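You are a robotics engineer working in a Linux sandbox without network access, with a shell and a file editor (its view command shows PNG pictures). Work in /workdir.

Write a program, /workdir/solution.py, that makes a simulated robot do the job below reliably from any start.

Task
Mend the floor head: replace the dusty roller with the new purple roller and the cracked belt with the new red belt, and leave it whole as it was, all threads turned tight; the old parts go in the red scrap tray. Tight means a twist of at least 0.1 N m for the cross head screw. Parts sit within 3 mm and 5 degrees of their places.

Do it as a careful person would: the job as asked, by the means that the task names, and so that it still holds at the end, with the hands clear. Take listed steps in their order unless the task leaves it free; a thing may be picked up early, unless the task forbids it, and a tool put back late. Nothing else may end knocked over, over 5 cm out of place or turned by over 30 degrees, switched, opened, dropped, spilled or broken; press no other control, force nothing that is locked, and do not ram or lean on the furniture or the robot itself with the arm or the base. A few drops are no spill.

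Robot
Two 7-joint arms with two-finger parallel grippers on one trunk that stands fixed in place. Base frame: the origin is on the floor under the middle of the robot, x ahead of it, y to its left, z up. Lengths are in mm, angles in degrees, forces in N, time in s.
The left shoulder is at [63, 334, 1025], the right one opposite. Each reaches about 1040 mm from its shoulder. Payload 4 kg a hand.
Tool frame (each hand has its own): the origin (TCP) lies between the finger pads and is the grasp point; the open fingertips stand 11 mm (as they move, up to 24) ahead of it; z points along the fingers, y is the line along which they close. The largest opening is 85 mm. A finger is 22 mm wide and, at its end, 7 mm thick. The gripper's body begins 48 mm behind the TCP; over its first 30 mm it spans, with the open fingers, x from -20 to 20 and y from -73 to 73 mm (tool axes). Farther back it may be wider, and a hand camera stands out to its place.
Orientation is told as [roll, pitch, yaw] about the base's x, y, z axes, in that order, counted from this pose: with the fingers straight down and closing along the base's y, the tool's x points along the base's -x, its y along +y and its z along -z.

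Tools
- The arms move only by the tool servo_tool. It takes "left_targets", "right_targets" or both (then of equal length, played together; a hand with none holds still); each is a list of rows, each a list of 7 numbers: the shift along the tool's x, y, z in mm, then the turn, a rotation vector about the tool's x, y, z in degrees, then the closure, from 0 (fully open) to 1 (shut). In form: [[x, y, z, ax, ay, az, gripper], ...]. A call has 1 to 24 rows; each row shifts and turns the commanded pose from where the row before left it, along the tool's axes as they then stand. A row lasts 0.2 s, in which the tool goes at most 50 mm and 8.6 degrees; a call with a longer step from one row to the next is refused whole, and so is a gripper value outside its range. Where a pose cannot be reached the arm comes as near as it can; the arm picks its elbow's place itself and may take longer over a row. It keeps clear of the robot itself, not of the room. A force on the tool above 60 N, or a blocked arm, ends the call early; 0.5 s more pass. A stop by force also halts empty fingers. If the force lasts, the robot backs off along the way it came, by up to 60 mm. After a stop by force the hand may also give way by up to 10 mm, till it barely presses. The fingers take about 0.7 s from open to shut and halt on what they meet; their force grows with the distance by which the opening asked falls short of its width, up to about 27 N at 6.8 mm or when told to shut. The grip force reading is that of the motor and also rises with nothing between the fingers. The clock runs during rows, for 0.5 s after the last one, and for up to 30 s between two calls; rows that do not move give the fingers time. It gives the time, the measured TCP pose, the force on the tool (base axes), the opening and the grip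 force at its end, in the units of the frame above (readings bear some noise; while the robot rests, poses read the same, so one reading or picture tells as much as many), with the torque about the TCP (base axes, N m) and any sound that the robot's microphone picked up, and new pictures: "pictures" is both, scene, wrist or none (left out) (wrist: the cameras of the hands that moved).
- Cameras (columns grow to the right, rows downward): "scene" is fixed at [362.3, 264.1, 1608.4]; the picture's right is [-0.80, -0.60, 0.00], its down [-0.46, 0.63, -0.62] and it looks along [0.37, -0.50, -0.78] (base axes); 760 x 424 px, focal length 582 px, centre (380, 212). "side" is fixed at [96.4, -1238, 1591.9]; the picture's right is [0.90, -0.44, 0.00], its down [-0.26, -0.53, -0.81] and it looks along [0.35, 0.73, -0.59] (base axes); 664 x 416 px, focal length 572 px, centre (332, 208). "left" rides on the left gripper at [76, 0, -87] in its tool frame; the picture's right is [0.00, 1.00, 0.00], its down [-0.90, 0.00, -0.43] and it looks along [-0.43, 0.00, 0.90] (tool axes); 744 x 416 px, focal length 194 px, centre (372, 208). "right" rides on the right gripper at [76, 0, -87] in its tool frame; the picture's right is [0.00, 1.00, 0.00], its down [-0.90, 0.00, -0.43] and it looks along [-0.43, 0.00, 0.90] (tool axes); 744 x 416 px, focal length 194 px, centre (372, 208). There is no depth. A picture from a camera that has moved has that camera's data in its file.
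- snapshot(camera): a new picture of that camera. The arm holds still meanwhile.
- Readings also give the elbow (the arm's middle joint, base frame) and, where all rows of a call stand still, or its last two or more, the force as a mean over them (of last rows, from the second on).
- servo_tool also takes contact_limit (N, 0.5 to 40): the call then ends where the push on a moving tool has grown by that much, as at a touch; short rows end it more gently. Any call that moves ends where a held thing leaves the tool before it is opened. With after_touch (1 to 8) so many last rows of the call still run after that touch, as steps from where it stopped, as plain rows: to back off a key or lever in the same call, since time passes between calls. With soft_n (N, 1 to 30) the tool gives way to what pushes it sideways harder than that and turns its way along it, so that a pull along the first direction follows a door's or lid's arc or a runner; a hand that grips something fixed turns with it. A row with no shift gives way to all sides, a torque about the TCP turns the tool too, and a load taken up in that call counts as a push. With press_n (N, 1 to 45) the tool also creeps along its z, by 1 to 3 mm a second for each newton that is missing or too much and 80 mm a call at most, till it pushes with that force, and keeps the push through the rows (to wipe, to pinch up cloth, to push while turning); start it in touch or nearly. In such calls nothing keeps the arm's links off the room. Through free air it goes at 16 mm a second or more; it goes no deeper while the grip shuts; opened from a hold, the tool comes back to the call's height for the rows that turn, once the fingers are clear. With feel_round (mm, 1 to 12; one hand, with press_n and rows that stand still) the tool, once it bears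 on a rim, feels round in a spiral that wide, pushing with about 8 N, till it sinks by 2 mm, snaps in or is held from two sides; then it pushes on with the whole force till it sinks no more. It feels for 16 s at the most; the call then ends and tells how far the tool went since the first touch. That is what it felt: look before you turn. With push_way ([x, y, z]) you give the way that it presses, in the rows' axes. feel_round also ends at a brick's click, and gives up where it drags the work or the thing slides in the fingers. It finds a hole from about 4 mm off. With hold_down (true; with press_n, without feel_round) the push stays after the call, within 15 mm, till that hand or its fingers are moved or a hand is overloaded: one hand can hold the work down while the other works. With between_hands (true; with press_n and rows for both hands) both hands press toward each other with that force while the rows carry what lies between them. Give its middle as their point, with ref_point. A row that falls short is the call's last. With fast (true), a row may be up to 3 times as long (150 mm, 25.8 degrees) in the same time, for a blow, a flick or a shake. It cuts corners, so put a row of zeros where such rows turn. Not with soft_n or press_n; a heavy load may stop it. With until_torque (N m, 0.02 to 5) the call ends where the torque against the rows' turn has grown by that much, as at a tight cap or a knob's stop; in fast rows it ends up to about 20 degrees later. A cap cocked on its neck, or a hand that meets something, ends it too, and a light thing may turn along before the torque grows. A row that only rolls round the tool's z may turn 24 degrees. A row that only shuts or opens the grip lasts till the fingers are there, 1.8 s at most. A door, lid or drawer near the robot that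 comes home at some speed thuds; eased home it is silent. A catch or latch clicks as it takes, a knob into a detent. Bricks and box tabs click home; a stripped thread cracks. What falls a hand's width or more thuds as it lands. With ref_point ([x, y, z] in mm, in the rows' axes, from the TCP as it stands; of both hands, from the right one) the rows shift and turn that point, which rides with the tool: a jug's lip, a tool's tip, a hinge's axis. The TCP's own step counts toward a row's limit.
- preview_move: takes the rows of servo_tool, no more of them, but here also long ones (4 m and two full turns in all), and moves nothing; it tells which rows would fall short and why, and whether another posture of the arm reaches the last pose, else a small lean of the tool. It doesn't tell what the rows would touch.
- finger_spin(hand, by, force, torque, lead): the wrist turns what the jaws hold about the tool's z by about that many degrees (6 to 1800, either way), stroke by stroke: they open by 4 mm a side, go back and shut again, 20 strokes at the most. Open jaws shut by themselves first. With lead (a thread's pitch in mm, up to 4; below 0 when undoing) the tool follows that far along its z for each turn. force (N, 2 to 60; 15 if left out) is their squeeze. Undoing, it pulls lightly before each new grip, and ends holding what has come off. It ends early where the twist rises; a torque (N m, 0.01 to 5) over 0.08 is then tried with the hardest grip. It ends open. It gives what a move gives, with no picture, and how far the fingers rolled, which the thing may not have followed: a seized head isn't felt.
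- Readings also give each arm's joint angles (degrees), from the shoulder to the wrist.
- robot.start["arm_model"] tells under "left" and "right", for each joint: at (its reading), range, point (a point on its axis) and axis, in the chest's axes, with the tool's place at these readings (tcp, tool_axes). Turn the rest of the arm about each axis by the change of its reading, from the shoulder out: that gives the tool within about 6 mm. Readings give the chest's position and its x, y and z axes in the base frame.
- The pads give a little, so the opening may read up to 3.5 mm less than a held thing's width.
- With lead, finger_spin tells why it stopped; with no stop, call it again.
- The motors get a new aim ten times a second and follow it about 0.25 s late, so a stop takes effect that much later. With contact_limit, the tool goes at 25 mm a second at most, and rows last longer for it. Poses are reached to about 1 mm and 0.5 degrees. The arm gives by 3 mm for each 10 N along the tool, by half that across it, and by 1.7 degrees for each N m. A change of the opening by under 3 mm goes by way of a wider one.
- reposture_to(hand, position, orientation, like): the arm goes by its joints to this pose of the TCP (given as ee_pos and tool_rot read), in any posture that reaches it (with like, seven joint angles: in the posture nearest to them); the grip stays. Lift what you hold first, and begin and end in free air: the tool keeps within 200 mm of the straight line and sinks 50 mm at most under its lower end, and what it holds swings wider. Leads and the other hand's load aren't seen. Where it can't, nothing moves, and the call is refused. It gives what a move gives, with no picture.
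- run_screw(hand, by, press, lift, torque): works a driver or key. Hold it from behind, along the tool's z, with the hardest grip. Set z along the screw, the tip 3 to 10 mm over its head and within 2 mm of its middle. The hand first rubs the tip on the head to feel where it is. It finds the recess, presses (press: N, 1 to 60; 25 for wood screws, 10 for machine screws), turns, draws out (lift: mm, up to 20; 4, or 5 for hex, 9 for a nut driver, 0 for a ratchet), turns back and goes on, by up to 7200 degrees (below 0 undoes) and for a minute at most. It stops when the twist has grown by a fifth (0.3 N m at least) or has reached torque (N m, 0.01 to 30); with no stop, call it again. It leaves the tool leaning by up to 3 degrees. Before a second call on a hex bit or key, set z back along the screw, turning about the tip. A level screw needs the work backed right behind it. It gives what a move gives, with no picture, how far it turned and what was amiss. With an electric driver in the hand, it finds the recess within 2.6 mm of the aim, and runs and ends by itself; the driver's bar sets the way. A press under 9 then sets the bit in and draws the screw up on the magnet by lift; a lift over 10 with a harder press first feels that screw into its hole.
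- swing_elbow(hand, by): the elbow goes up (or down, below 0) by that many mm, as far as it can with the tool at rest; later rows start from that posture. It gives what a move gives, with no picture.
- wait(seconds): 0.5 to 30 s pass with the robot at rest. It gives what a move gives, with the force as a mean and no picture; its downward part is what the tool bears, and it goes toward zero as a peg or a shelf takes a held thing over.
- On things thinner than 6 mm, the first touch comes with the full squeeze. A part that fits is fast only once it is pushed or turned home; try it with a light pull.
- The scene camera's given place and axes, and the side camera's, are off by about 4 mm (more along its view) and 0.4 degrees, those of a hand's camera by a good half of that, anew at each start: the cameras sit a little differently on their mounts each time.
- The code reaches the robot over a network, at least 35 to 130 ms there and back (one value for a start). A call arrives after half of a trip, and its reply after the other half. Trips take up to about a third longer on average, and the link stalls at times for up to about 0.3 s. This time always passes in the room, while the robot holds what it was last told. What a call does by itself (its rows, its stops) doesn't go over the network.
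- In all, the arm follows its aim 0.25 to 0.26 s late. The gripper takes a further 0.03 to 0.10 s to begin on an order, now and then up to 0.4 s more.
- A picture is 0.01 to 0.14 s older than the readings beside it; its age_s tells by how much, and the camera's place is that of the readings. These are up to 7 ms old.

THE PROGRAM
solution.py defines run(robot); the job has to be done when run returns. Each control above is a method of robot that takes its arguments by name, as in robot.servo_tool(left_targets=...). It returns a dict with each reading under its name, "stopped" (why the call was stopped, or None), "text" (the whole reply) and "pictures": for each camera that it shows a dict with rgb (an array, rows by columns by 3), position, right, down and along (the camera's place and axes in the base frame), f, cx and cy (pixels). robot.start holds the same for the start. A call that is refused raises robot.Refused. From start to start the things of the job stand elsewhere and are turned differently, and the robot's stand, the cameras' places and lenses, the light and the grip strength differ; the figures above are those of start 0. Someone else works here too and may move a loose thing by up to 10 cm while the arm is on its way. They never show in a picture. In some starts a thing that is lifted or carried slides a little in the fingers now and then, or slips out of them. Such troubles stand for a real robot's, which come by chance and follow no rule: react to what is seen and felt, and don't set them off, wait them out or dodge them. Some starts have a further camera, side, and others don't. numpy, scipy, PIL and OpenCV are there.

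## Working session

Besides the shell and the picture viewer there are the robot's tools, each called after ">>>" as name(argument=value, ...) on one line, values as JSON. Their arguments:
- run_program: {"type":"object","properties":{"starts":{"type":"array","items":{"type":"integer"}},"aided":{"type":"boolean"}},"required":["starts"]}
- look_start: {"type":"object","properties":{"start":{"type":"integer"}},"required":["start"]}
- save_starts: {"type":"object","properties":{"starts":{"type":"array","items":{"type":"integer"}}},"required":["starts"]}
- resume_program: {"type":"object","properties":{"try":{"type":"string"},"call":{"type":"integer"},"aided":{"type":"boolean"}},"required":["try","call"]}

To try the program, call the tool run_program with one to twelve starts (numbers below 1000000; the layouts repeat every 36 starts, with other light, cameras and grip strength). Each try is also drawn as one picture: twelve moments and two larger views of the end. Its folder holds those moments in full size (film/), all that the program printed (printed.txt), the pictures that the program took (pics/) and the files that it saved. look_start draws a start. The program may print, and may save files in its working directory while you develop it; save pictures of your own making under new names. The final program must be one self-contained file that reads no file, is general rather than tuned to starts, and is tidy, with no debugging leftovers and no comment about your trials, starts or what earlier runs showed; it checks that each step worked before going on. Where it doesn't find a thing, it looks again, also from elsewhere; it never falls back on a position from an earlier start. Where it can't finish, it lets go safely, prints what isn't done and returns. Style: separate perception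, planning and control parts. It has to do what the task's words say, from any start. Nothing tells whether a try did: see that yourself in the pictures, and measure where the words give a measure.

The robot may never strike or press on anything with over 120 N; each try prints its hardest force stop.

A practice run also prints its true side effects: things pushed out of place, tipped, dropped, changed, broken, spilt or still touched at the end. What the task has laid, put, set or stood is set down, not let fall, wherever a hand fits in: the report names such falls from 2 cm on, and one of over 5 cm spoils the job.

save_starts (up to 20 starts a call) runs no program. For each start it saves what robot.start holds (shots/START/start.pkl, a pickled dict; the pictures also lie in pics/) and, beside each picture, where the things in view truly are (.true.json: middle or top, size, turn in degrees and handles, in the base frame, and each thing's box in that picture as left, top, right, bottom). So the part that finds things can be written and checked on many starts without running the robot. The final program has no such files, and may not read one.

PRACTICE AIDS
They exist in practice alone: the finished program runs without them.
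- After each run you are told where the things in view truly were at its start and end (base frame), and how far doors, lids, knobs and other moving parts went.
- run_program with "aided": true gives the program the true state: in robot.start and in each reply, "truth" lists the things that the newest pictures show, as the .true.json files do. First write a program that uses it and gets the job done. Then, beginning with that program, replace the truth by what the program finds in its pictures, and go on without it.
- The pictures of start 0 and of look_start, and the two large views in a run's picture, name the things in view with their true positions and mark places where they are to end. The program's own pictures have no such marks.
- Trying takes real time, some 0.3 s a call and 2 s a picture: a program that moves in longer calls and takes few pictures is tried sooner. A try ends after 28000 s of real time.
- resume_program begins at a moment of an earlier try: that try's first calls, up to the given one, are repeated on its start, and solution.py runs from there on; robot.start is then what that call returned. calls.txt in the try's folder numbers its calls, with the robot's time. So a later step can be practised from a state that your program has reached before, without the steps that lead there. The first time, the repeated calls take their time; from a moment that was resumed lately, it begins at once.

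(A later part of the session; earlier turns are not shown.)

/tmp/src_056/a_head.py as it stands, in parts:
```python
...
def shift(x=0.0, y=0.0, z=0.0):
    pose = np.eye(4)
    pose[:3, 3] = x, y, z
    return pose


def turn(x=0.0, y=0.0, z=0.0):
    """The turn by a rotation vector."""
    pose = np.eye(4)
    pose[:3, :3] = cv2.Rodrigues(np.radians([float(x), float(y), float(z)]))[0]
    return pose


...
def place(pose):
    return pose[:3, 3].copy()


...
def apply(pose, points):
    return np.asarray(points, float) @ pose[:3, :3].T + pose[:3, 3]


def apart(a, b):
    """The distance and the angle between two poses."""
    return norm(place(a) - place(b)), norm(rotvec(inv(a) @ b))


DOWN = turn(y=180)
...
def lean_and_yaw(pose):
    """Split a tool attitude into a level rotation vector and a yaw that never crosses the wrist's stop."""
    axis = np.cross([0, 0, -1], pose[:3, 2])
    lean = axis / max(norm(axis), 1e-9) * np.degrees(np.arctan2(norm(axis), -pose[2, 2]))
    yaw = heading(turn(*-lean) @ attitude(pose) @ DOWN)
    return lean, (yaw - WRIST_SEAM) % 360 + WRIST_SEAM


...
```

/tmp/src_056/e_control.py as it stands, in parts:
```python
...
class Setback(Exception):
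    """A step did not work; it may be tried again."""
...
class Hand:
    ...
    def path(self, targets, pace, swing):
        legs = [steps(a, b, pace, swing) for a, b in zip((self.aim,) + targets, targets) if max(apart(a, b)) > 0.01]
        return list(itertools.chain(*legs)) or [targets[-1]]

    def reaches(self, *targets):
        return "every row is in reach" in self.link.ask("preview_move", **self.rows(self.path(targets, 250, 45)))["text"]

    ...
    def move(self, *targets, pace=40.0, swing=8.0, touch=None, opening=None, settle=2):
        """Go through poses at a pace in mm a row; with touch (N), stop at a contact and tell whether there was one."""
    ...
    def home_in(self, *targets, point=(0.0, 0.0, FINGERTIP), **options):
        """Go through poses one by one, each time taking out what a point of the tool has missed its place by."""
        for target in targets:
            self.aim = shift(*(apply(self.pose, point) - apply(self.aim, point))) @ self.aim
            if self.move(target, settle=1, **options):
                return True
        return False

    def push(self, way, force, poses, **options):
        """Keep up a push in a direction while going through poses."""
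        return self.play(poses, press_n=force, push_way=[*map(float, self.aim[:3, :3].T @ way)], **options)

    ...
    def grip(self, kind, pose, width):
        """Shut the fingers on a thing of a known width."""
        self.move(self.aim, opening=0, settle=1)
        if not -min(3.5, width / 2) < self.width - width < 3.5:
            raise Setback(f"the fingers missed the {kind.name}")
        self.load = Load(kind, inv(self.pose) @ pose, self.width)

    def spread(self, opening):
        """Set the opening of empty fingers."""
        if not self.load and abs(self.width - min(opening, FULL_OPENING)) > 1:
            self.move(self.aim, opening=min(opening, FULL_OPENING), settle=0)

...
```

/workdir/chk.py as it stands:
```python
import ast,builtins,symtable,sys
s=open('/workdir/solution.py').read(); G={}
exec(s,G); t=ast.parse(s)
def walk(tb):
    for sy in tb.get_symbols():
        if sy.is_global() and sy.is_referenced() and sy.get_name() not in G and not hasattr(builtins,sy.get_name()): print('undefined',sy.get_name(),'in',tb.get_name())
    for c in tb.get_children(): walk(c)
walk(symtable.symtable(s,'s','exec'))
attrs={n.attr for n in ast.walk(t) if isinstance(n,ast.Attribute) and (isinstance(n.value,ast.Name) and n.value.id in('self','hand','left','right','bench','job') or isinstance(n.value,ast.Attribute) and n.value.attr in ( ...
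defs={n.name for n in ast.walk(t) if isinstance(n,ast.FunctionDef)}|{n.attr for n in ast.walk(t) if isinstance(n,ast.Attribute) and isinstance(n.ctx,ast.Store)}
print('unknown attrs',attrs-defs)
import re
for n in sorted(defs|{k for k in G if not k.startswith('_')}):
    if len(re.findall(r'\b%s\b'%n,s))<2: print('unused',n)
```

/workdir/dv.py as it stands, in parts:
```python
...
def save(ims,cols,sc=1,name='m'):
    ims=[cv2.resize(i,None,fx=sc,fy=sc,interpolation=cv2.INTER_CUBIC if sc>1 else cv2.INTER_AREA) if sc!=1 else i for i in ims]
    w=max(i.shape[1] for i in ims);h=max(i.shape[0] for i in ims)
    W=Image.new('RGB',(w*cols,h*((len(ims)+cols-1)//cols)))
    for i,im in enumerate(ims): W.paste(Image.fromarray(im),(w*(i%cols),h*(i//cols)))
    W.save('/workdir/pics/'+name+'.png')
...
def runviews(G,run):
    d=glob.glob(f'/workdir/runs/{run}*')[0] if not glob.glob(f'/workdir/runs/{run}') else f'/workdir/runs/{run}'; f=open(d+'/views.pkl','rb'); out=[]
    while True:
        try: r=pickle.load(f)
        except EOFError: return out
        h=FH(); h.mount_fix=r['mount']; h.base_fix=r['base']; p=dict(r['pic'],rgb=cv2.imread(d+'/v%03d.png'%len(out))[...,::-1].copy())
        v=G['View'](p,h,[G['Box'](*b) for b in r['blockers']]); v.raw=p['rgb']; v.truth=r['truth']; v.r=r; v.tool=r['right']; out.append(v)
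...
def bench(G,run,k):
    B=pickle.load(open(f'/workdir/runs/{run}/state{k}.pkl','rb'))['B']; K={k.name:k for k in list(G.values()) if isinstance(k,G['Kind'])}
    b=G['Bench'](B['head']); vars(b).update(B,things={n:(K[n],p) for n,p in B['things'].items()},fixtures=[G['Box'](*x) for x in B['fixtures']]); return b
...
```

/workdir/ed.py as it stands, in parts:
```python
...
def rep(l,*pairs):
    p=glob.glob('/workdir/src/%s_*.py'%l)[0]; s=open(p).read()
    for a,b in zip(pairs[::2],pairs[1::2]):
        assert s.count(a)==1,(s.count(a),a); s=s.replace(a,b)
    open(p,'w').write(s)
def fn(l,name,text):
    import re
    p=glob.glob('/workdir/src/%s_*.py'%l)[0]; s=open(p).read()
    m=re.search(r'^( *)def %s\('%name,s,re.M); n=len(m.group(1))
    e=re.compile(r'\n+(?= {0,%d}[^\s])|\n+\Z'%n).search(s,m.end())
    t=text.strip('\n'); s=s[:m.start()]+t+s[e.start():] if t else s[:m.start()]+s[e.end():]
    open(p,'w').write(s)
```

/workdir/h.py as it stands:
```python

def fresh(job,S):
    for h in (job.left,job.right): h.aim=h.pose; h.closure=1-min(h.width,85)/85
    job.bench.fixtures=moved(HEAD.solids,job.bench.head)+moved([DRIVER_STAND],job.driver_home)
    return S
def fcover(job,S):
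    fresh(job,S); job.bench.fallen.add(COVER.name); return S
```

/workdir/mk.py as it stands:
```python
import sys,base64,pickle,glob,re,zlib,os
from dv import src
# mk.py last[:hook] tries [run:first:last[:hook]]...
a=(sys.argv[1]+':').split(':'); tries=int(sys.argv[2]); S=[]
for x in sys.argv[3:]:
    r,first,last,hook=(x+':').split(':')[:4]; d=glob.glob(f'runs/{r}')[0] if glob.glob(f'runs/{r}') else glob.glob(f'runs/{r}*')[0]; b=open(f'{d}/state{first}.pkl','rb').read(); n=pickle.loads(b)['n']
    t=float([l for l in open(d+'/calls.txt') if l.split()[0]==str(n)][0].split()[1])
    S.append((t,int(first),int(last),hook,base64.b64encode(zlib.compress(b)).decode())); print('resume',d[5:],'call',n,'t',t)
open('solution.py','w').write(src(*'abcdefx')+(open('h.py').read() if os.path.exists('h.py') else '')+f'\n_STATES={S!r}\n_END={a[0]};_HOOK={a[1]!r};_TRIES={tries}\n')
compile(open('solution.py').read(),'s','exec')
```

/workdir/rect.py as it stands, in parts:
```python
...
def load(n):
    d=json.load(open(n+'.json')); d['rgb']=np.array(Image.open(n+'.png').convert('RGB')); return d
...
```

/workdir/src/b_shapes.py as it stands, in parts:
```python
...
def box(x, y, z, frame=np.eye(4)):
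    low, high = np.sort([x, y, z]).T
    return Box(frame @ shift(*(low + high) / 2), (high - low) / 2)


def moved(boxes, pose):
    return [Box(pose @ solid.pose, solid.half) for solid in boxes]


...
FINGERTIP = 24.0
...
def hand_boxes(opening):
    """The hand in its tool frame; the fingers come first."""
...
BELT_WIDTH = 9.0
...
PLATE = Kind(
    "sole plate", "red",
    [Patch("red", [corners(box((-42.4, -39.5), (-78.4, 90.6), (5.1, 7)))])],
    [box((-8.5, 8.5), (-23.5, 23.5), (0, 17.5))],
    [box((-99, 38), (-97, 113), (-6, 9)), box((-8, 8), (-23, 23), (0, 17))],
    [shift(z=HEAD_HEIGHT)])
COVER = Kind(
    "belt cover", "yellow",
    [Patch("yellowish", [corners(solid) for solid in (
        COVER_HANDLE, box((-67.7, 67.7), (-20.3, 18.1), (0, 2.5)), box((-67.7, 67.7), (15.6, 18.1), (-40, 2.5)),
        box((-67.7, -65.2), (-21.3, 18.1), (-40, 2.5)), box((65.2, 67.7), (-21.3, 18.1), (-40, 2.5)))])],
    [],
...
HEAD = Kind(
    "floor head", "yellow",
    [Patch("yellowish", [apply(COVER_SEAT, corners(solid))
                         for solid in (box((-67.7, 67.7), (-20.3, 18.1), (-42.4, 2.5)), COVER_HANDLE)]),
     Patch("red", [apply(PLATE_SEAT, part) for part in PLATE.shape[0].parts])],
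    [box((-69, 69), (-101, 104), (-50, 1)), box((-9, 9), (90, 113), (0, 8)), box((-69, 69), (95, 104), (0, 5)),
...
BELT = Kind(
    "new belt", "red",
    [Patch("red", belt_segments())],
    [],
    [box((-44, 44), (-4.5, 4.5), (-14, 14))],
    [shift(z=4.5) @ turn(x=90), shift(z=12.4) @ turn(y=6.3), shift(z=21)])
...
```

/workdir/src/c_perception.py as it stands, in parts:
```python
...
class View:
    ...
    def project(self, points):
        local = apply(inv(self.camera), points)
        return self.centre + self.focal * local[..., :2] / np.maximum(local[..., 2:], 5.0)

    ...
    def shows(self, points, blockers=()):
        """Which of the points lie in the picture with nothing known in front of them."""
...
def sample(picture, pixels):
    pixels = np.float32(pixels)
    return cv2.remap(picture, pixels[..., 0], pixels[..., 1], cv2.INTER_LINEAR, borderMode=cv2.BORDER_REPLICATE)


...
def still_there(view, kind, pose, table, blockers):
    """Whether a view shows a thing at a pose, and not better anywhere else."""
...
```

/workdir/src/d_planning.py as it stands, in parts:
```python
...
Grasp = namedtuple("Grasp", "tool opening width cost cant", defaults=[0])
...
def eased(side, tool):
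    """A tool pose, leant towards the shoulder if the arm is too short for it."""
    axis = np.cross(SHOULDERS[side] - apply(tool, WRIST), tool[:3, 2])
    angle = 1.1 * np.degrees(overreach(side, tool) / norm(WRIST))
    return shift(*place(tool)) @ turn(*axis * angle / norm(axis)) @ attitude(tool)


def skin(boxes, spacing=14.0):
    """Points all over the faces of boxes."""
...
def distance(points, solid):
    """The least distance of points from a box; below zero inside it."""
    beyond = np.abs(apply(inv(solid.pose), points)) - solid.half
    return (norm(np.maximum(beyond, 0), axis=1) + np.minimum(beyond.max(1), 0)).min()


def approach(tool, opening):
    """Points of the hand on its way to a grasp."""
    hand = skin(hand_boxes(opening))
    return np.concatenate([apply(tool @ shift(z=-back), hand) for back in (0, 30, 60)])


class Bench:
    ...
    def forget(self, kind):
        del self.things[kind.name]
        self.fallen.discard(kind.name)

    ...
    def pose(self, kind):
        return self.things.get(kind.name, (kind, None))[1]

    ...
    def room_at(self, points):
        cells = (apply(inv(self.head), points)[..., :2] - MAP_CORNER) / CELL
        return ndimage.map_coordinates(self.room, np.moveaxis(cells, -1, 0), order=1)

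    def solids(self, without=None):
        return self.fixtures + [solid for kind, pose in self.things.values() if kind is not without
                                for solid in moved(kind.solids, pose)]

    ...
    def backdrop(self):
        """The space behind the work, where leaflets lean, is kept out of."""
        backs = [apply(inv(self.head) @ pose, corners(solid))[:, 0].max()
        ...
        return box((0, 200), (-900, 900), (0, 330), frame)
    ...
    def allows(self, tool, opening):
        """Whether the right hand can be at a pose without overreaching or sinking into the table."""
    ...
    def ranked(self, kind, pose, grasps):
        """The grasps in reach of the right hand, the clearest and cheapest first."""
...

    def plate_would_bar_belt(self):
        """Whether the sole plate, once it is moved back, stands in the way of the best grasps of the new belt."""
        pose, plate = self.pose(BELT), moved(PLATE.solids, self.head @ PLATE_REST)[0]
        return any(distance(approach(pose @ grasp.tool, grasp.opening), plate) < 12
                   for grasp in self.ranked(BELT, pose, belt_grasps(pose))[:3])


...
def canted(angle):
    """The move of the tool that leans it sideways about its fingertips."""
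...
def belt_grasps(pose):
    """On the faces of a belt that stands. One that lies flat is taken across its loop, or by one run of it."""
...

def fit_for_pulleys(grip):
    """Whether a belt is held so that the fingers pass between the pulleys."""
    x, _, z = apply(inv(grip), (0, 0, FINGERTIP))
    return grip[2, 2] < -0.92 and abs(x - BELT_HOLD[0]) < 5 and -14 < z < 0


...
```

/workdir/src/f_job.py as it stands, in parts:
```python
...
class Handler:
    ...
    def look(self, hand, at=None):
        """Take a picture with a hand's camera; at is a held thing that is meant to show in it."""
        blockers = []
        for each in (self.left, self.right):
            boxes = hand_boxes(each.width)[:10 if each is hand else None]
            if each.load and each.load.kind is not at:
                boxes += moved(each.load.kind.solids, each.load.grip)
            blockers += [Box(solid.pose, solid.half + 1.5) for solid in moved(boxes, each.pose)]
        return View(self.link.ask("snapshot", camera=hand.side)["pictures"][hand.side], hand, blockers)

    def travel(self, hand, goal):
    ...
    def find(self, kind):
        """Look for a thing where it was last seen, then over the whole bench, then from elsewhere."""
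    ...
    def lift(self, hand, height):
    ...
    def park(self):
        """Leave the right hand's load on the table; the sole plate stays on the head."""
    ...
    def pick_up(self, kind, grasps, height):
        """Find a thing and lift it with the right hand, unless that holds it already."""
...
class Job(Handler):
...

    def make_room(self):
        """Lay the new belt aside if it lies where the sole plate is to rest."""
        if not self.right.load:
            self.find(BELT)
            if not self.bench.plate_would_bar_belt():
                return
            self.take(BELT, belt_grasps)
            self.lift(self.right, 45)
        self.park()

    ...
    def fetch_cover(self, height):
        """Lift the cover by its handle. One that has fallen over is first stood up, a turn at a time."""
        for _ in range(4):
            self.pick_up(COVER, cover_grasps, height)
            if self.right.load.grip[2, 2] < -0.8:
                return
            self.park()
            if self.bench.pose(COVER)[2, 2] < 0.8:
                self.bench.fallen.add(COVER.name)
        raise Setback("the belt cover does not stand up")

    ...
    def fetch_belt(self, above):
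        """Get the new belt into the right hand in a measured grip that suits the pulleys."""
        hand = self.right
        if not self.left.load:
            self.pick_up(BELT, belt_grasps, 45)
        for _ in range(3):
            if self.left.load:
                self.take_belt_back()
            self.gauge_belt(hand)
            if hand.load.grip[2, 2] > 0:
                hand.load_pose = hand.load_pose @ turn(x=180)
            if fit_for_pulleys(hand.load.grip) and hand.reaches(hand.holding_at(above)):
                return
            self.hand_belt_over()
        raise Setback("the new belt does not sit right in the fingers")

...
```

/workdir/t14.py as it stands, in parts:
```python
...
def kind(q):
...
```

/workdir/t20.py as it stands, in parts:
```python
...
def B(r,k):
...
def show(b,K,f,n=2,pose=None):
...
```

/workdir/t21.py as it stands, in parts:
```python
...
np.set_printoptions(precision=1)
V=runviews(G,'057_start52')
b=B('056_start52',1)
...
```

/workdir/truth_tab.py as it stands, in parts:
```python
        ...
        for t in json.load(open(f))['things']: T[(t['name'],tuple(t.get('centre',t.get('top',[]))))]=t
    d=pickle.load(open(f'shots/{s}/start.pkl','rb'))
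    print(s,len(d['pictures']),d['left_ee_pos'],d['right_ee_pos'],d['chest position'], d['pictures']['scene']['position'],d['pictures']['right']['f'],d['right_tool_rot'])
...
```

```bash
cd /workdir && cat > t22.py <<'E'
from t20 import *
import pickle
np.set_printoptions(precision=1)
ims=[]
for s in (16,):
    st=pickle.load(open(f'shots/{s}/start.pkl','rb')); print(st['pictures'].keys())
V=runviews(G,'057_start52')
for v in (V[0],V[1]):
    im=v.raw.copy()
    for lean,c in ((20,(255,0,0)),(30,(0,255,0)),(40,(0,0,255))):
        pass
    for x in range(0,744,50): cv2.putText(im,str(x),(x,10),0,.35,(255,255,0),1)
    for y in range(0,416,50): cv2.putText(im,str(y),(0,y),0,.35,(255,255,0),1)
    ims.append(im)
# plane sweep: leaflet as a plane x = x0 + tan(lean)*(z-720)
best=[]
for x0 in range(845,900,2):
  for lean in range(10,55,1):
    yy,hh=np.meshgrid(np.arange(-340,-150,2.),np.arange(10,130,2.))
    P=np.dstack([x0+np.tan(np.radians(lean))*hh,yy,720+hh])
    a,b=[sample(v.rgb,v.project(P)).mean(2) for v in (V[1],V[2])]; ok=(V[1].shows(P.reshape(-1,3))&V[2].shows(P.reshape(-1,3))).reshape(a.shape)
    best.append((np.corrcoef(a[ok],b[ok])[0,1],x0,lean))
print(sorted(best)[-4:])
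E
python t22.py
```

```text
dict_keys(['scene', 'right', 'left', 'side'])
[(np.float64(0.9872034809871869), 871, 15), (np.float64(0.9875347904448301), 873, 14), (np.float64(0.9877727629346699), 873, 13), (np.float64(0.9880479181313212), 875, 12)]
```

```bash
cd /workdir && cat > t22.py <<'E'
from t20 import *
import glob,os
for r in sorted(glob.glob('runs/056_*')+glob.glob('runs/053_*')):
  r=os.path.basename(r); V=runviews(G,r)[:3]; b=B(r,1); out=[]
  for y0,(i,j) in ((-560,(0,1)),(-440,(0,1)),(-320,(1,2)),(-200,(1,2)),(-80,(1,2))):
    best=[]
    for x0 in range(820,960,4):
      for lean in (10,13,16):
        yy,hh=np.meshgrid(np.arange(y0,y0+110,3.),np.arange(10,130,3.))
        P=np.dstack([x0+np.tan(np.radians(lean))*hh,yy,720+hh])
        a,c=[sample(v.rgb,v.project(P)).mean(2) for v in (V[i],V[j])]; ok=(V[i].shows(P.reshape(-1,3))&V[j].shows(P.reshape(-1,3))).reshape(a.shape)
        if ok.sum()>300: best.append((round(np.corrcoef(a[ok],c[ok])[0,1],3),x0,lean,a[ok].std()))
    m=max(best); out.append('%d/%d'%m[1:3] if m[0]>.9 and m[3]>30 else '-')
  print(r,out,'backdrop %.0f'%apply(b.backdrop().pose,-b.backdrop().half*[1,0,1])[0])
E
python t22.py
```

```text
053_start37 ['-', '-', '844/13', '836/10', '-'] backdrop 839
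053_start38 ['-', '-', '840/10', '-', '-'] backdrop 841
053_start39 ['-', '-', '868/13', '-', '-'] backdrop 840
053_start43 ['-', '-', '848/10', '844/13', '-'] backdrop 839
053_start45 ['-', '880/10', '880/10', '880/10', '-'] backdrop 877
053_start52 ['-', '-', '872/13', '876/10', '-'] backdrop 850
053_start56 ['-', '-', '848/13', '-', '-'] backdrop 840
053_start60 ['-', '-', '840/10', '836/16', '-'] backdrop 840
056_start40 ['-', '-', '840/10', '836/16', '-'] backdrop 841
056_start44 ['-', '-', '840/13', '832/13', '-'] backdrop 839
056_start47 ['-', '-', '844/13', '-', '-'] backdrop 840
056_start48 ['-', '-', '864/10', '868/10', '-'] backdrop 839
056_start50 ['-', '-', '844/10', '836/13', '-'] backdrop 841
056_start51 ['-', '864/13', '860/13', '864/10', '-'] backdrop 841
056_start52 ['-', '-', '872/13', '872/13', '-'] backdrop 850
056_start53 ['-', '-', '848/13', '852/16', '-'] backdrop 840
056_start54 ['-', '860/10', '848/10', '836/10', '-'] backdrop 839
056_start55 ['-', '876/13', '876/13', '880/10', '-'] backdrop 878
056_start56 ['-', '-', '848/13', '-', '-'] backdrop 840
056_start61 ['-', '860/10', '860/13', '-', '-'] backdrop 839
```

```bash
cd /workdir && cat > t21.py <<'E'
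from t20 import *
np.set_printoptions(precision=0)
b=B('056_start52',1); pose=b.pose(BELT); pose[2,3]=724.5; leaf=box((0,200),(-900,900),(0,330),shift(873,0,720)@turn(y=13))
R=[]
for g in belt_grasps(pose):
    T=pose@g.tool
    if not b.allows(T,g.opening): continue
    P=approach(T,g.opening); hard=min(distance(P,s) for s in b.solids(BELT))
    R.append((min(hard,distance(P,leaf)),hard,distance(P,b.backdrop()),distance(P,leaf),g,T,b.room_at(P[P[:,2]<b.table+22]).min(initial=4)))
R.sort(key=lambda r:-r[0])
for m,h,s,l,g,T,room in R[:10]: print('hard %.1f back %.1f leaf %.1f'%(h,s,l),apply(g.tool,(0,0,24)),lean_and_yaw(T)[0][:2],'yaw %.0f cost %.1f room %.1f cant %g'%(lean_and_yaw(T)[1],g.cost,room,g.cant))
E
python t21.py
```

```text
hard -2.3 back -6.8 leaf 3.4 [ -5.  -8. -12.] [-3. -9.] yaw 71 cost 2.2 room -5.6 cant 10
hard -2.3 back -6.8 leaf 3.4 [ -5.  -8. -12.] [-3. -9.] yaw 251 cost 2.2 room -5.6 cant -10
hard -2.5 back -10.0 leaf 5.0 [-19.  -6. -14.] [  6. -13.] yaw 70 cost 2.1 room -6.6 cant 10
hard -2.5 back -10.0 leaf 5.0 [-19.  -6. -14.] [  6. -13.] yaw 250 cost 2.1 room -6.6 cant -10
hard -3.2 back 0.3 leaf 10.3 [24. -6. -9.] [ 8. -8.] yaw 250 cost 4.4 room -5.8 cant -5
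hard -3.5 back -10.9 leaf 2.0 [-19.  -7. -14.] [  1. -11.] yaw 70 cost 1.7 room -5.9 cant 10
hard -3.5 back -10.9 leaf 2.0 [-19.  -7. -14.] [  1. -11.] yaw 250 cost 1.7 room -5.9 cant -10
hard -4.6 back 2.0 leaf 19.8 [ 10.  -4. -11.] [ 15. -16.] yaw 249 cost 4.9 room -5.4 cant -10
hard -4.7 back -8.2 leaf 10.4 [-19.  -4. -14.] [ 15. -16.] yaw 249 cost 3.0 room -7.6 cant -10
hard -4.8 back 4.3 leaf 15.9 [24. -7. -9.] [  1. -11.] yaw 250 cost 4.6 room -6.9 cant -10
```

```bash
cd /workdir && cp -r src /tmp/src_058 && cat ed.py && python - <<'E'
from ed import *
rep('d','''    def plate_would_bar_belt(self):''','''    def belt_is_wedged(self):
        """Whether the new belt lies flat and so hard by the head that even its best grasp runs into that."""
        pose = self.pose(BELT)
        hands = (approach(pose @ grasp.tool, grasp.opening) for grasp in self.ranked(BELT, pose, belt_grasps(pose))[:1])
        return (abs(pose[2, 1]) > 0.95 and pose[2, 3] < self.table + BELT_WIDTH
                and any(distance(hand, solid) < -1 for hand in hands for solid in moved(HEAD.solids, self.head)))

    def plate_would_bar_belt(self):''',
'''def fit_for_pulleys(grip):''','''def belt_presses(pose):
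    """Shut fingertips across both runs of a belt that lies flat, slanted so that one corner catches in its loop."""
    return [Grasp(turn(x=-90 * np.sign(pose[2, 1])) @ shift(x) @ turn(x=slant) @ turn(z=yaw) @ DOWN @ shift(z=-FINGERTIP),
                  0, 0, abs(x - 26) / 10)
            for x, slant, yaw in itertools.product((32, 26, 10, -10), (-10, 10), (90, 270))]


def fit_for_pulleys(grip):''')
fn('f','take','''    def reach_for(self, kind, grasps):
        """Bring the right hand's fingers to a thing that was just found; return the grasp that they are ready for."""
        hand, pose = self.right, self.bench.pose(kind)
        for grasp in self.bench.ranked(kind, pose, grasps(pose))[:60]:
            target = pose @ grasp.tool
            start, *way_in = (eased("right", target @ shift(z=-back)) for back in (75, 45, 28, 0))
            if hand.reaches(start, target):
                break
        else:
            raise Setback(f"the {kind.name} is out of reach")
        hand.spread(grasp.opening)
        self.travel(hand, start)
        if not (kind.name in self.bench.fallen
                or still_there(self.look(hand), kind, pose, self.bench.table, self.bench.solids(kind))):
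            raise Setback(f"the {kind.name} is no longer where it was")
        if hand.home_in(*way_in, pace=5, touch=3):
            short = apart(hand.pose, target)[0]
            hand.move(hand.aim @ shift(z=-1), settle=0)
            if short > (12 if kind is PLATE else 9):
                self.bench.failed_grasps.append(target)
                raise Setback(f"something is in the way of the {kind.name}")
        return grasp

    def take(self, kind, grasps):
        """Shut the right hand on a thing that was just found."""
        hand, pose, grasp = self.right, self.bench.pose(kind), self.reach_for(kind, grasps)
        target = pose @ grasp.tool
        self.bench.failed_grasps.append(target)
        hand.grip(kind, pose, grasp.width)
        self.bench.failed_grasps.pop()
        x, _, z = place(inv(target) @ hand.pose)
        hand.load_pose = hand.pose @ inv(grasp.tool @ canted(-grasp.cant) @ shift(x, 0, z))
        self.bench.forget(kind)
''')
fn('f','make_room','''    def draw_out_belt(self):
        """Slide the new belt away from the head under shut fingertips."""
        hand = self.right
        self.reach_for(BELT, belt_presses)
        away = (place(hand.aim) - place(self.bench.head))[:2]
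        hand.push((0, 0, -1), 2, [hand.aim] * 3 + hand.path((shift(*18 * away / norm(away)) @ hand.aim,), 2, 8))
        hand.move(eased("right", hand.aim @ shift(z=-60)), pace=10)

    def make_room(self):
        """Free the new belt if it lies hard by the head, and lay it aside if it lies where the sole plate is to rest."""
        if not self.right.load:
            self.find(BELT)
            if self.bench.belt_is_wedged():
                self.draw_out_belt()
                self.find(BELT)
            if not self.bench.plate_would_bar_belt():
                return
            self.take(BELT, belt_grasps)
            self.lift(self.right, 45)
        self.park()
''')
E
cat > t21.py <<'E'
from t20 import *
import glob,os
for r in sorted(glob.glob('runs/056_*')+glob.glob('runs/053_*')):
    r=os.path.basename(r); b=B(r,1)
    if b.pose(BELT) is not None and b.belt_is_wedged(): print(r,'wedged'); show(b,BELT,belt_presses,2)
E
python t21.py; python mk.py 2 4 057_start52:1:2:fresh
```

```text
import glob
def rep(l,*pairs):
    p=glob.glob('/workdir/src/%s_*.py'%l)[0]; s=open(p).read()
    for a,b in zip(pairs[::2],pairs[1::2]):
        assert s.count(a)==1,(s.count(a),a); s=s.replace(a,b)
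    open(p,'w').write(s)
def fn(l,name,text):
    import re
    p=glob.glob('/workdir/src/%s_*.py'%l)[0]; s=open(p).read()
    m=re.search(r'^( *)def %s\('%name,s,re.M); n=len(m.group(1))
    e=re.compile(r'\n+(?= {0,%d}[^\s])|\n+\Z'%n).search(s,m.end())
    t=text.strip('\n'); s=s[:m.start()]+t+s[e.start():] if t else s[:m.start()]+s[e.end():]
    open(p,'w').write(s)
053_start52 wedged
   tip [10.  0.  0.] lean [ -2. -10.] yaw -13 w 0 cost 1.6 gap 1.8 room -6.5 8 0.1s
   tip [32.  0.  0.] lean [ -2. -10.] yaw -13 w 0 cost 0.6 gap 1.3 room -9.2 8 0.1s
056_start52 wedged
   tip [10.  0.  0.] lean [ -2. -10.] yaw -13 w 0 cost 1.6 gap 1.4 room -6.7 8 0.1s
   tip [26.  0.  0.] lean [ -2. -10.] yaw -13 w 0 cost 0.0 gap 0.5 room -8.1 8 0.1s
056_start61 wedged
   tip [26.  0.  0.] lean [  2. -10.] yaw 11 w 0 cost 0.0 gap -0.6 room 3.5 16 0.1s
   tip [26.  0.  0.] lean [  2. -10.] yaw 191 w 0 cost 0.0 gap -0.6 room 3.5 16 0.1s
resume 057_start52 call 30 t 72.5
```

```bash
cd /workdir && python - <<'E'
from ed import *
fn('d','belt_presses','''def belt_presses(pose):
    """Shut fingertips on one run of a belt that lies flat, slanted so that their corner dips into its loop."""
    level = turn(x=-90 * np.sign(pose[2, 1]))
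    return [Grasp(level @ shift(x, 7 * side) @ turn(x=10 * side) @ turn(z=yaw) @ DOWN @ shift(z=-FINGERTIP), 0, 0, -x / 10)
            for x, side, yaw in itertools.product((26, 10, -10), (-1, 1), (90, 270))]
''')
E
cat >> t21.py <<'E'
b=B('056_start61',1); print(place(b.pose(BELT)),b.pose(BELT)[:3,0]*100); show(b,BELT,belt_grasps,3)
E
python t21.py; python mk.py 2 4 057_start52:1:2:fresh
```

```text
053_start52 wedged
   tip [26.  0. -7.] lean [ -2. -10.] yaw -13 w 0 cost -2.6 gap 7.2 room 1.8 6 0.1s
   tip [10.  0. -7.] lean [ -2. -10.] yaw -13 w 0 cost -1.0 gap 7.7 room 2.9 6 0.1s
056_start52 wedged
   tip [10.  0. -7.] lean [ -2. -10.] yaw -13 w 0 cost -1.0 gap 8.2 room 1.9 6 0.1s
   tip [26.  0. -7.] lean [ -2. -10.] yaw -13 w 0 cost -2.6 gap 6.6 room 0.5 6 0.1s
056_start61 wedged
   tip [-10.   0.  -7.] lean [  2. -10.] yaw 11 w 0 cost 1.0 gap -0.6 room 1.3 12 0.1s
   tip [-10.   0.  -7.] lean [  2. -10.] yaw 191 w 0 cost 1.0 gap -0.6 room 1.3 12 0.1s
[ 592. -332.  726.] [ 19. -98.  -0.]
   tip [10. -8. 10.] lean [0. 0.] yaw 107 w 3.1 cost 2.0 gap -5.8 room -0.2 882 8.6s
   tip [10. -8. 10.] lean [0. 0.] yaw 287 w 3.1 cost 2.0 gap -5.8 room -0.2 882 8.6s
   tip [24. -2.  7.] lean [ 34. -11.] yaw 102 w 3.1 cost 7.9 gap -0.1 room -3.0 882 8.6s
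resume 057_start52 call 30 t 72.5
```

```bash
cd /workdir && grep -A14 "^STEP 8" runs/056_start61/log.txt | cut -c1-150 | tail -9; cat > t21.py <<'E'
from t20 import *
b=B('056_start61',8); pose=b.pose(BELT)
R=show(b,BELT,belt_grasps,4)
g=R[0]; T=pose@g.tool; H=moved(hand_boxes(g.opening),T); S=b.solids(BELT)
D=np.array([[distance(skin([h],3),s) for s in S] for h in H]); o=np.argsort(D.ravel())[:3]; print([(divmod(int(i),len(S)),round(float(D.ravel()[i]),1)) for i in o])
V=runviews(G,'056_start61'); v=V[1]; c=np.int32(v.project(place(pose))); x=np.clip(c[0]-110,0,744-220); y=np.clip(c[1]-60,0,416-120)
save([cv2.resize(v.raw[y:y+120,x:x+220],None,fx=2.5,fy=2.5,interpolation=cv2.INTER_CUBIC)],1)
E
python t21.py
```

```text
SPOT new belt [ 591.7 -332.2  725.5] [ 77.  -63.7 -59.4] | T [593, -332, 724] 73.0 90
285 r 1  639,-358.6,865.2   -0.9,-2.7,20.3 F -0.8,0,0 M 0.01,0.04,-0.02 w 13.0  J 16,47,37,76,-30,63,-135
286 r 15  554.8,-321.4,812.7   -13.8,0.4,107.4 F 1.2,-0.4,-0.3 M -0.02,-0.01,0.02 w 13.0  J 2,35,6,109,-19,23,-53
287 VIEW 53 right
288 r 7 c 559.3,-319.7,783   -13.8,0.4,107.4 F 0.1,0.7,-0.5 M -0.02,-0.01,0 w 13.0  J 1,38,4,109,-20,19,-52
289 r 5 c 564.5,-319,767.7   -13.8,0.4,107.4 F -0.4,0.3,0.1 M 0.02,-0.05,-0.02 w 13.0  J 1,41,3,109,-21,17,-51
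290 r 7 c 570.9,-317.3,746.2   -13.8,0.3,107.4 F 0.2,-0.9,0.9 M 0.01,0.03,-0.03 w 13.0 row 7: touch J 0,44,2,108,-21,15,-51
291 r 1  570.8,-317.3,747.4   -13.8,0.4,107.4 F -0.9,-0.2,0.1 M 0.02,-0.01,0 w 13.0  J 0,44,2,108,-21,15,-51
292 r 2  570,-317.6,747.1   -13.7,0.3,107.2 F -1.6,-0.6,0.4 M 0,0.06,-0.09 w 2.7  J 0,44,2,108,-21,15,-51
   tip [10. -7.  9.] lean [  8. -12.] yaw 107 w 3.1 cost 3.6 gap 2.9 room 0.1 882 9.4s
   tip [10. -7.  9.] lean [  8. -12.] yaw 287 w 3.1 cost 3.6 gap 2.9 room 0.1 882 9.4s
   tip [10. -8.  9.] lean [  3. -14.] yaw 107 w 3.1 cost 3.2 gap 3.3 room -0.2 882 9.4s
   tip [10. -8.  9.] lean [  3. -14.] yaw 287 w 3.1 cost 3.2 gap 3.3 room -0.2 882 9.5s
[((7, 0), 0.1), ((5, 4), 3.1), ((6, 0), 6.8)]
```

>>> resume_program(try="057_start52", call=30, aided=true)

```text
start 52: the program crashed; ended at 73 s after 0 calls; force stops 0; side effects: none; picture: runs/059_start52/film.png
truly, at the start (base frame, mm): purple roller middle [552.0, -248.0, 743.0], turned -90.0 degrees; red belt middle [827.0, -327.0, 724.0], turned 52.0 degrees; yellow belt cover middle [685.0, -146.0, 767.0], turned -90.0 degrees; grey sole plate middle [685.0, -263.0, 786.0], turned -90.0 degrees; cross head screw middle [693.0, -188.0, 781.0], turned -90.0 degrees; cross head screw middle [741.0, -205.0, 781.0], turned -90.0 degrees; dusty roller middle [647.0, -253.0, 760.0], turned -90.0 degrees; scrap top [658.0, -570.0, 724.0], turned -90.0 degrees; red scrap tray middle [658.0, -570.0, 732.0], turned -90.0 degrees; yellow bristle strip middle [610.0, -725.0, 785.0], turned -90.0 degrees; electric cross screwdriver middle [829.0, -460.0, 879.0], turned -90.0 degrees; green bristle strip middle [660.0, -725.0, 785.0], turned -90.0 degrees;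 way bar (green end pushed in: it drives in; red: o middle [834.0, -460.0, 828.0], slid to -5.0 (shut -5.0, open 5.0)
truly, at the end (base frame, mm): purple roller middle [552.0, -248.0, 743.0], turned -90.0 degrees; red belt middle [827.0, -327.0, 724.0], turned 52.0 degrees; yellow belt cover middle [685.0, -146.0, 767.0], turned -90.0 degrees; grey sole plate middle [685.0, -263.0, 786.0], turned -90.0 degrees; cross head screw middle [693.0, -188.0, 781.0], turned -90.0 degrees; cross head screw middle [741.0, -205.0, 781.0], turned -90.0 degrees; dusty roller middle [647.0, -253.0, 760.0], turned -90.0 degrees; scrap top [658.0, -570.0, 724.0], turned -90.0 degrees; blue mailer right front ear middle [477.0, 461.0, 721.0], turned to -0.0 degrees (shut 90.0, open 0.0); blue mailer right wall top middle [560.0, 415.0, 721.0], turned to 0.0 degrees (shut 90.0, open 0.0); blue mailer right inner wall middle [560.0, 381.0, 721.0], turned to 0.0 degrees (shut 90.0, open 0.0); blue mailer right outer wall middle [560.0, 450.0, 721.0], turned to -0.0 degrees (shut 90.0, open 0.0); electric cross screwdriver middle [829.0, -460.0, 879.0], turned -90.0 degrees; red scrap tray middle [658.0, -570.0, 732.0], turned -90.0 degrees; yellow bristle strip middle [610.0, -725.0, 785.0], turned -90.0 degrees; blue mailer front wall middle [475.0, 580.0, 721.0], turned to 0.0 degrees (shut 90.0, open 0.0)
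truly, parts that move: way bar (green end pushed in: it drives in; red: o slides from -5 (shut) to 5 (open) mm: -5 at the start, -5 to -5 on the way, -5 at the end; blue mailer right front ear turns from 90 (shut) to 0 (open) degrees: -0 at the start, -0 to -0 on the way, -0 at the end; blue mailer right wall top turns from 90 (shut) to 0 (open) degrees: 0 at the start, 0 to 0 on the way, 0 at the end; blue mailer right inner wall turns from 90 (shut) to 0 (open) degrees: 0 at the start, 0 to 0 on the way, 0 at the end; blue mailer right outer wall turns from 90 (shut) to 0 (open) degrees: -0 at the start, -0 to -0 on the way, -0 at the end; blue mailer front wall turns from 90 (shut) to 0 (open) degrees: 0 at the start, 0 to 0 on the way, 0 at the end; blue mailer right back ear turns from 90 (shut) to 0 (open) degrees: 0 at the start, 0 to 0 on the way, 0 at the end; electric cross screwdriver shaft turns from 0 (shut) to 360 (open) degrees: 0 at the start, 0 to 0 on the way, 0 at the end
Traceback (most recent call last):
  File "solution.py", line 1962, in run
    if hook: S=globals()[hook](job,S) or []
               ~~~~~~~~~~~~~~~^^^^^^^
  File "solution.py", line 1974, in fresh
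    job.bench.fixtures=moved(HEAD.solids,job.bench.head)+moved([DRIVER_STAND],job.driver_home)
                                                         ~~~~~^^^^^^^^^^^^^^^^^^^^^^^^^^^^^^^^
  File "solution.py", line 108, in moved
    return [Box(pose @ solid.pose, solid.half) for solid in boxes]
                ~~~~~^~~~~~~~~~~~
ValueError: matmul: Input operand 0 does not have enough dimensions (has 0, gufunc core with signature (n?,k),(k,m?)->(n?,m?) requires 1)
```

```bash
cd /workdir && python - <<'E'
from ed import *
fn('f','make_room','''    def lift_belt(self):
        """Lift the new belt, which was just found."""
        if self.bench.belt_is_wedged():
            self.draw_out_belt()
            self.find(BELT)
        self.take(BELT, belt_grasps)
        self.lift(self.right, 45)

    def make_room(self):
        """Lay the new belt aside if it lies where the sole plate is to rest."""
        if not self.right.load:
            self.find(BELT)
            if not self.bench.plate_would_bar_belt():
                return
            self.lift_belt()
        self.park()
''')
fn('f','pick_up','')
rep('f','''        if not self.left.load:
            self.pick_up(BELT, belt_grasps, 45)
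''','''        if not hand.load and not self.left.load:
            self.find(BELT)
            self.lift_belt()
''','''            self.pick_up(COVER, cover_grasps, height)
''','''            if not self.right.load:
                self.find(COVER)
                self.take(COVER, cover_grasps)
                self.lift(self.right, height)
''')
E
grep -n -B3 -A3 "def recover" src/f_job.py; sed -i 's/    job.bench.fixtures=moved(HEAD.solids,job.bench.head)+moved/    if job.driver_home is not None: job.bench.fixtures=moved(HEAD.solids,job.bench.head)+moved/' h.py; python mk.py 2 4 057_start52:1:2:fresh;  python chk.py | grep -v "in top"
```

```text
199-        else:
200-            self.set_down_at_one_of(self.bench.parking(kind, grip))
201-
202:    def recover(self):
203-        """After a setback: note what was lost and free empty hands."""
204-        self.link.act("wait", seconds=1)
205-        for hand in (self.left, self.right):
resume 057_start52 call 30 t 72.5
unknown attrs set()
unused fcover
```

>>> resume_program(try="057_start52", call=30, aided=true)

```text
start 52: the program ran to its end; ended at 357 s after 132 calls; force stops 0; side effects: none; picture: runs/060_start52/film.png
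truly, at the start (base frame, mm): purple roller middle [552.0, -248.0, 743.0], turned -90.0 degrees; red belt middle [827.0, -327.0, 724.0], turned 52.0 degrees; yellow belt cover middle [685.0, -146.0, 767.0], turned -90.0 degrees; grey sole plate middle [685.0, -263.0, 786.0], turned -90.0 degrees; cross head screw middle [693.0, -188.0, 781.0], turned -90.0 degrees; cross head screw middle [741.0, -205.0, 781.0], turned -90.0 degrees; dusty roller middle [647.0, -253.0, 760.0], turned -90.0 degrees; scrap top [658.0, -570.0, 724.0], turned -90.0 degrees; red scrap tray middle [658.0, -570.0, 732.0], turned -90.0 degrees; yellow bristle strip middle [610.0, -725.0, 785.0], turned -90.0 degrees; electric cross screwdriver middle [829.0, -460.0, 879.0], turned -90.0 degrees; green bristle strip middle [660.0, -725.0, 785.0], turned -90.0 degrees; way bar (green end pushed in: it drives in; red: o middle [834.0, -460.0, 828.0], slid to -5.0 (shut -5.0, open 5.0)
truly, at the end (base frame, mm): purple roller middle [552.0, -248.0, 743.0], turned -90.0 degrees; red belt middle [634.0, -27.0, 724.0], turned 122.0 degrees; yellow belt cover middle [685.0, -146.0, 767.0], turned -90.0 degrees; grey sole plate middle [685.0, -263.0, 786.0], turned -90.0 degrees; dusty roller middle [647.0, -253.0, 760.0], turned -90.0 degrees; scrap top [658.0, -570.0, 724.0], turned -90.0 degrees; leaflet middle [929.0, -140.0, 868.0], turned -90.0 degrees; address label middle [713.0, 250.0, 795.0], turned -90.0 degrees; label feeder middle [761.0, 250.0, 757.0], turned -90.0 degrees; blue mailer right front ear middle [477.0, 461.0, 721.0], turned to -0.0 degrees (shut 90.0, open 0.0); blue mailer right wall top middle [560.0, 415.0, 721.0], turned to 0.0 degrees (shut 90.0, open 0.0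); blue mailer right inner wall middle [560.0, 381.0, 721.0], turned to 0.0 degrees (shut 90.0, open 0.0); blue mailer right outer wall middle [560.0, 450.0, 721.0], turned to -0.0 degrees (shut 90.0, open 0.0); blue mailer front wall middle [475.0, 580.0, 721.0], turned to 0.0 degrees (shut 90.0, open 0.0); blue mailer middle [560.0, 580.0, 721.0], turned -90.0 degrees; blue mailer right back ear middle [644.0, 461.0, 721.0], turned to 0.0 degrees (shut 90.0, open 0.0)
truly, parts that move: way bar (green end pushed in: it drives in; red: o slides from -5 (shut) to 5 (open) mm: -5 at the start, -5 to -5 on the way, -5 at the end; blue mailer right front ear turns from 90 (shut) to 0 (open) degrees: -0 at the start, -0 to -0 on the way, -0 at the end; blue mailer right wall top turns from 90 (shut) to 0 (open) degrees: 0 at the start, 0 to 0 on the way, 0 at the end; blue mailer right inner wall turns from 90 (shut) to 0 (open) degrees: 0 at the start, 0 to 0 on the way, 0 at the end; blue mailer right outer wall turns from 90 (shut) to 0 (open) degrees: -0 at the start, -0 to -0 on the way, -0 at the end; blue mailer front wall turns from 90 (shut) to 0 (open) degrees: 0 at the start, 0 to 0 on the way, 0 at the end; electric cross screwdriver shaft turns from 0 (shut) to 360 (open) degrees: 0 at the start, 0 to 0 on the way, 0 at the end; blue mailer right back ear turns from 90 (shut) to 0 (open) degrees: 0 at the start, 0 to 0 on the way, 0 at the end
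ok 3
```

```bash
cd /workdir && sed 's/ J .*//; s/ M [^ ]*//' runs/060_start52/log.txt | grep -v VIEW | cut -c1-130 | head -50
```

```text
STEP 1 make room behind it call 30 t 72.5 real 0
31 r 11  780.8,-347.8,880.1   -5.4,-11.7,20.6 F -0.2,-0.1,0 w 85.2 
33 r 5  782.7,-255.2,879.6   -3.7,-12.2,20.7 F -0.6,0.3,0.8 w 85.2 
SPOT new belt [ 827.1 -327.4  724.6] [ 67.3 -81.5 -76.7] | T [827, -327, 724] 52.0 90
36 r 1  782.7,-255.4,879.7   -3.7,-12.2,20.7 F 0.4,-1.1,0 w 0.0 
37 r 7  805.1,-335,820.8   1.3,-14.5,-12.6 F 0.2,0.4,-0.9 w 0.0 
39 r 8 c 813.2,-337.5,790.3   1.3,-14.6,-12.6 F 0.1,-0.1,-0.8 w 0.0 
40 r 5 c 818,-335.8,774.4   1.3,-14.6,-12.6 F -1.1,0.3,0.7 w 0.0 
41 r 7 c 825.1,-337.7,751.5   1.3,-14.6,-12.6 F -0.3,0.6,0.8 w 0.0 row 7: touch
42 r 1  824.8,-337.2,752.5   1.4,-14.5,-12.6 F 0.1,-0.1,-0.6 w 0.0 
43 r 12 pp 841.3,-345.5,751.2   1.3,-14.5,-12.6 F 0,1,1.8 w 0.0 
44 r 9  826.2,-343.1,808.3   1.3,-14.6,-12.6 F -0.1,-0.3,0.6 w 0.0 
45 r 7  787.1,-347.6,882.3   -5.3,-11.6,20.6 F 0.5,0.6,-0.3 w 0.0 
46 r 1  787.1,-347.4,882.1   -5.3,-11.6,20.6 F -0.5,0.3,0.3 w 84.9 
48 r 5  787.9,-255.6,881   -3.4,-12.4,20.2 F 0.8,-0.3,-0.1 w 84.9 
SPOT new belt [ 827.3 -327.9  724.2] [ 68.5 -82.8 -76. ] | T [827, -328, 724] 49.0 90
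51 r 1  787.9,-255.5,881   -3.4,-12.4,20.2 F 0,0.3,0.5 w 10.9 
52 r 12  817.4,-340.2,817.7   -11.1,-12.2,72.8 F 0.5,0.4,-1.3 w 10.9 
54 r 8 c 822.6,-336.5,784   -11.1,-12.2,72.7 F -0.1,-0.1,0.6 w 10.9 
55 r 5 c 827.8,-332.3,770.5   -11,-12.2,72.8 F 0.8,0.4,0.8 w 10.3 row 5: touch
56 r 1  827.7,-332.9,771.1   -11.1,-12.2,72.8 F 0,-1,0.2 w 10.8 
SETBACK something is in the way of the new belt
57 r 0 s 827.9,-333.2,771.4   -11.1,-12.2,72.7 F 0.2,0.2,0.9 w 10.8 
58 r 12 c 814.9,-339,818.7   -11.1,-12.2,72.7 F -0.3,-0.4,0.4 w 10.8 
59 l 3  429.8,399.6,1051.7   0.1,0.2,90 F -0.9,0.9,-0.1 w 85.3 
60 r 12  786.7,-348.2,881   -5.3,-11.9,20.3 F 0.4,0.9,0.2 w 10.8 
61 r 1  786.7,-348.2,880.8   -5.3,-11.9,20.3 F 1.1,0.3,0.8 w 85.0 
63 r 5  789.9,-253.5,881   -3.7,-12.4,20.3 F -0.5,0.3,0 w 85.0 
SPOT new belt [ 827.1 -328.2  724.8] [ 68.6 -83.  -75.6] | T [827, -328, 724] 49.0 90
66 r 1  789.9,-253.6,881   -3.7,-12.4,20.3 F -0.2,0.2,0.1 w 0.0 
67 r 7  804.4,-334.5,821.6   1.5,-16.5,-12.7 F 0.7,0,-0.2 w 0.0 
69 r 8 c 811,-337.5,789.7   1.5,-16.5,-12.7 F 0.3,0.3,-0.6 w 0.0 
70 r 5 c 818.3,-338,775.6   1.5,-16.6,-12.7 F 0.3,0.2,0.2 w 0.0 
71 r 7 c 823.9,-338.5,751   1.5,-16.6,-12.7 F 0,0,0.2 w 0.0 row 7: touch
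72 r 1  824,-338.5,751   1.5,-16.6,-12.7 F -0.5,-0.2,1.5 w 0.0 
73 r 12 pp 839.6,-348,751.6   1.5,-16.5,-12.7 F -0.5,-0.2,1.3 w 0.0 
74 r 9  822.9,-345.5,808.3   1.5,-16.6,-12.7 F 0.5,-0.2,-0.7 w 0.0 
75 r 7  785.3,-348.8,880.5   -5.5,-11.7,20.4 F 0.1,0.4,0.2 w 0.0 
76 r 1  785.4,-348.8,880.7   -5.5,-11.7,20.4 F 0.3,0.1,0.8 w 85.2 
78 r 5  788.4,-253.3,881   -3.6,-12.3,20.3 F -0.5,-0.7,-0.5 w 85.2 
SPOT new belt [ 828.  -329.8  725.3] [ 68.9 -83.1 -75.6] | T [828, -330, 724] 49.0 90
81 r 1  788.4,-253.4,881   -3.6,-12.3,20.2 F 0.8,0.2,0.2 w 10.1 
82 r 24  815.9,-323.6,831.5   -3.5,12.8,-160.5 F -0.1,0.3,0.9 w 10.1 
83 r 9  823.6,-342.6,818.1   6.7,12.5,-107 F -0.1,-0.7,0.5 w 10.1 
85 r 8 c 829.5,-339,788.8   6.7,12.5,-107 F 0.3,0.2,0.3 w 10.1 
86 r 5 c 831.8,-337.6,770.9   6.7,12.5,-107 F 0,-0.9,0.8 w 10.1 
87 r 7 c 834.7,-335,756.1   6.6,12.5,-107 F 1.9,-1.3,1.8 w 9.4 row 5: touch
88 r 1  834.3,-335.1,756.5   6.6,12.5,-106.9 F 1.3,-0.2,-0.6 w 9.9 
SETBACK something is in the way of the new belt
89 r 0 s 834.3,-334.3,756.8   6.7,12.5,-107 F -0.4,0.4,0.2 w 9.9 
```

```bash
cd /workdir && sed 's/ J .*//; s/ M [^ ]*//' runs/060_start52/log.txt | grep -v VIEW | cut -c1-130 | tail -n +51 | grep "SPOT\|SETB\|pp\|touch\| w [0-4]\.[0-9] $" | grep -v "w 0.0 $"
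```

```text
SPOT new belt [ 827.9 -329.6  725.2] [ 67.9 -82.4 -75.9] | T [828, -330, 724] 49.0 90
99 r 1  788.1,-257.3,880.8   -3.5,-12.3,20 F -0.3,-0.2,0.4 w 0.1 
100 r 7  805.4,-336,822.9   1.5,-15.6,-12.9 F -0.1,0,-0.2 w 0.1 
102 r 8 c 812.8,-341.2,789.4   1.4,-15.6,-12.9 F -0.3,0.3,0.4 w 0.1 
103 r 5 c 819.6,-338.1,776.9   1.4,-15.6,-12.9 F 0.3,0.7,0.3 w 0.1 
104 r 7 c 826.5,-339.8,751.3   1.5,-15.6,-12.9 F -0.5,0.4,1 w 0.1 row 7: touch
105 r 1  826.3,-340,751.9   1.4,-15.6,-12.9 F 0.7,0,-0.6 w 0.1 
106 r 13 pp 842,-347.7,751.1   1.5,-15.5,-12.9 F 0.3,1.1,2.8 w 0.1 
107 r 8  826.4,-346.9,808.6   1.4,-15.6,-12.9 F 0.3,-0.4,-0.3 w 0.1 
108 r 7  787.3,-351,882.2   -5.4,-12,20.5 F -0.5,0.2,-0.2 w 0.1 
SPOT new belt [ 828.3 -330.7  724.7] [ 67.8 -82.4 -76. ] | T [828, -331, 724] -115.0 90
120 r 7 c 832.4,-332.3,766   10.8,6.9,-108 F 2,0.1,1.1 w 10.5 row 3: touch
SETBACK something is in the way of the new belt
SPOT new belt [ 828.3 -330.8  724.3] [ 68.  -81.7 -76.5] | T [828, -331, 724] -115.0 90
132 r 1  789.4,-255.7,879.7   -3.5,-12.5,20.1 F -0.4,0.5,0.1 w 0.1 
133 r 7  807.6,-339.7,819.9   1.9,-15.4,-13 F 0.3,0.6,0.4 w 0.1 
135 r 7 c 814.2,-339.6,791.9   1.9,-15.4,-13 F 0.4,-0.3,0.1 w 0.1 
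136 r 5 c 818.2,-339.8,773.4   1.9,-15.4,-13 F -1.2,0.7,1 w 0.1 
137 r 7 c 827,-342.8,751.7   1.9,-15.4,-13 F -0.4,-0.5,0.5 w 0.1 row 7: touch
138 r 1  827.9,-342.3,752.6   1.9,-15.4,-13 F 0.7,-0.6,0.1 w 0.1 
139 r 12 pp 843.8,-351.2,751.5   1.9,-15.4,-13 F 0,0.4,0.8 w 0.1 
140 r 8  828.6,-349.3,808.5   1.9,-15.4,-13 F -0.1,0.2,0.2 w 0.1 
141 r 7  787.5,-352,881.7   -5.2,-12,20.5 F -0.2,-0.5,-0.2 w 0.1 
SPOT new belt [ 828.4 -331.7  724.5] [ 68.5 -82.2 -76.1] | T [828, -332, 724] 3.0 90
153 r 7 c 832.2,-347.7,751.1   5.6,12.3,-107 F 2.1,-0.5,0.6 w 9.0 row 6: touch
155 r 2  832,-347.7,751.3   5.7,12.3,-107 F -0.7,-1,0.3 w 2.5 
156 r 14 c 831.7,-348.7,797.1   5.7,12.3,-107 F 0.1,0.1,-0.2 w 2.5 
159 r 21  651.6,-28.3,790.3   0.1,9.8,-36 F -0.4,0.7,-0.4 w 2.5 
160 r 19 c 651.6,-25,750.8   0.1,9.8,-36 F 0.2,-0.2,0.7 w 2.5 row 15: touch
```

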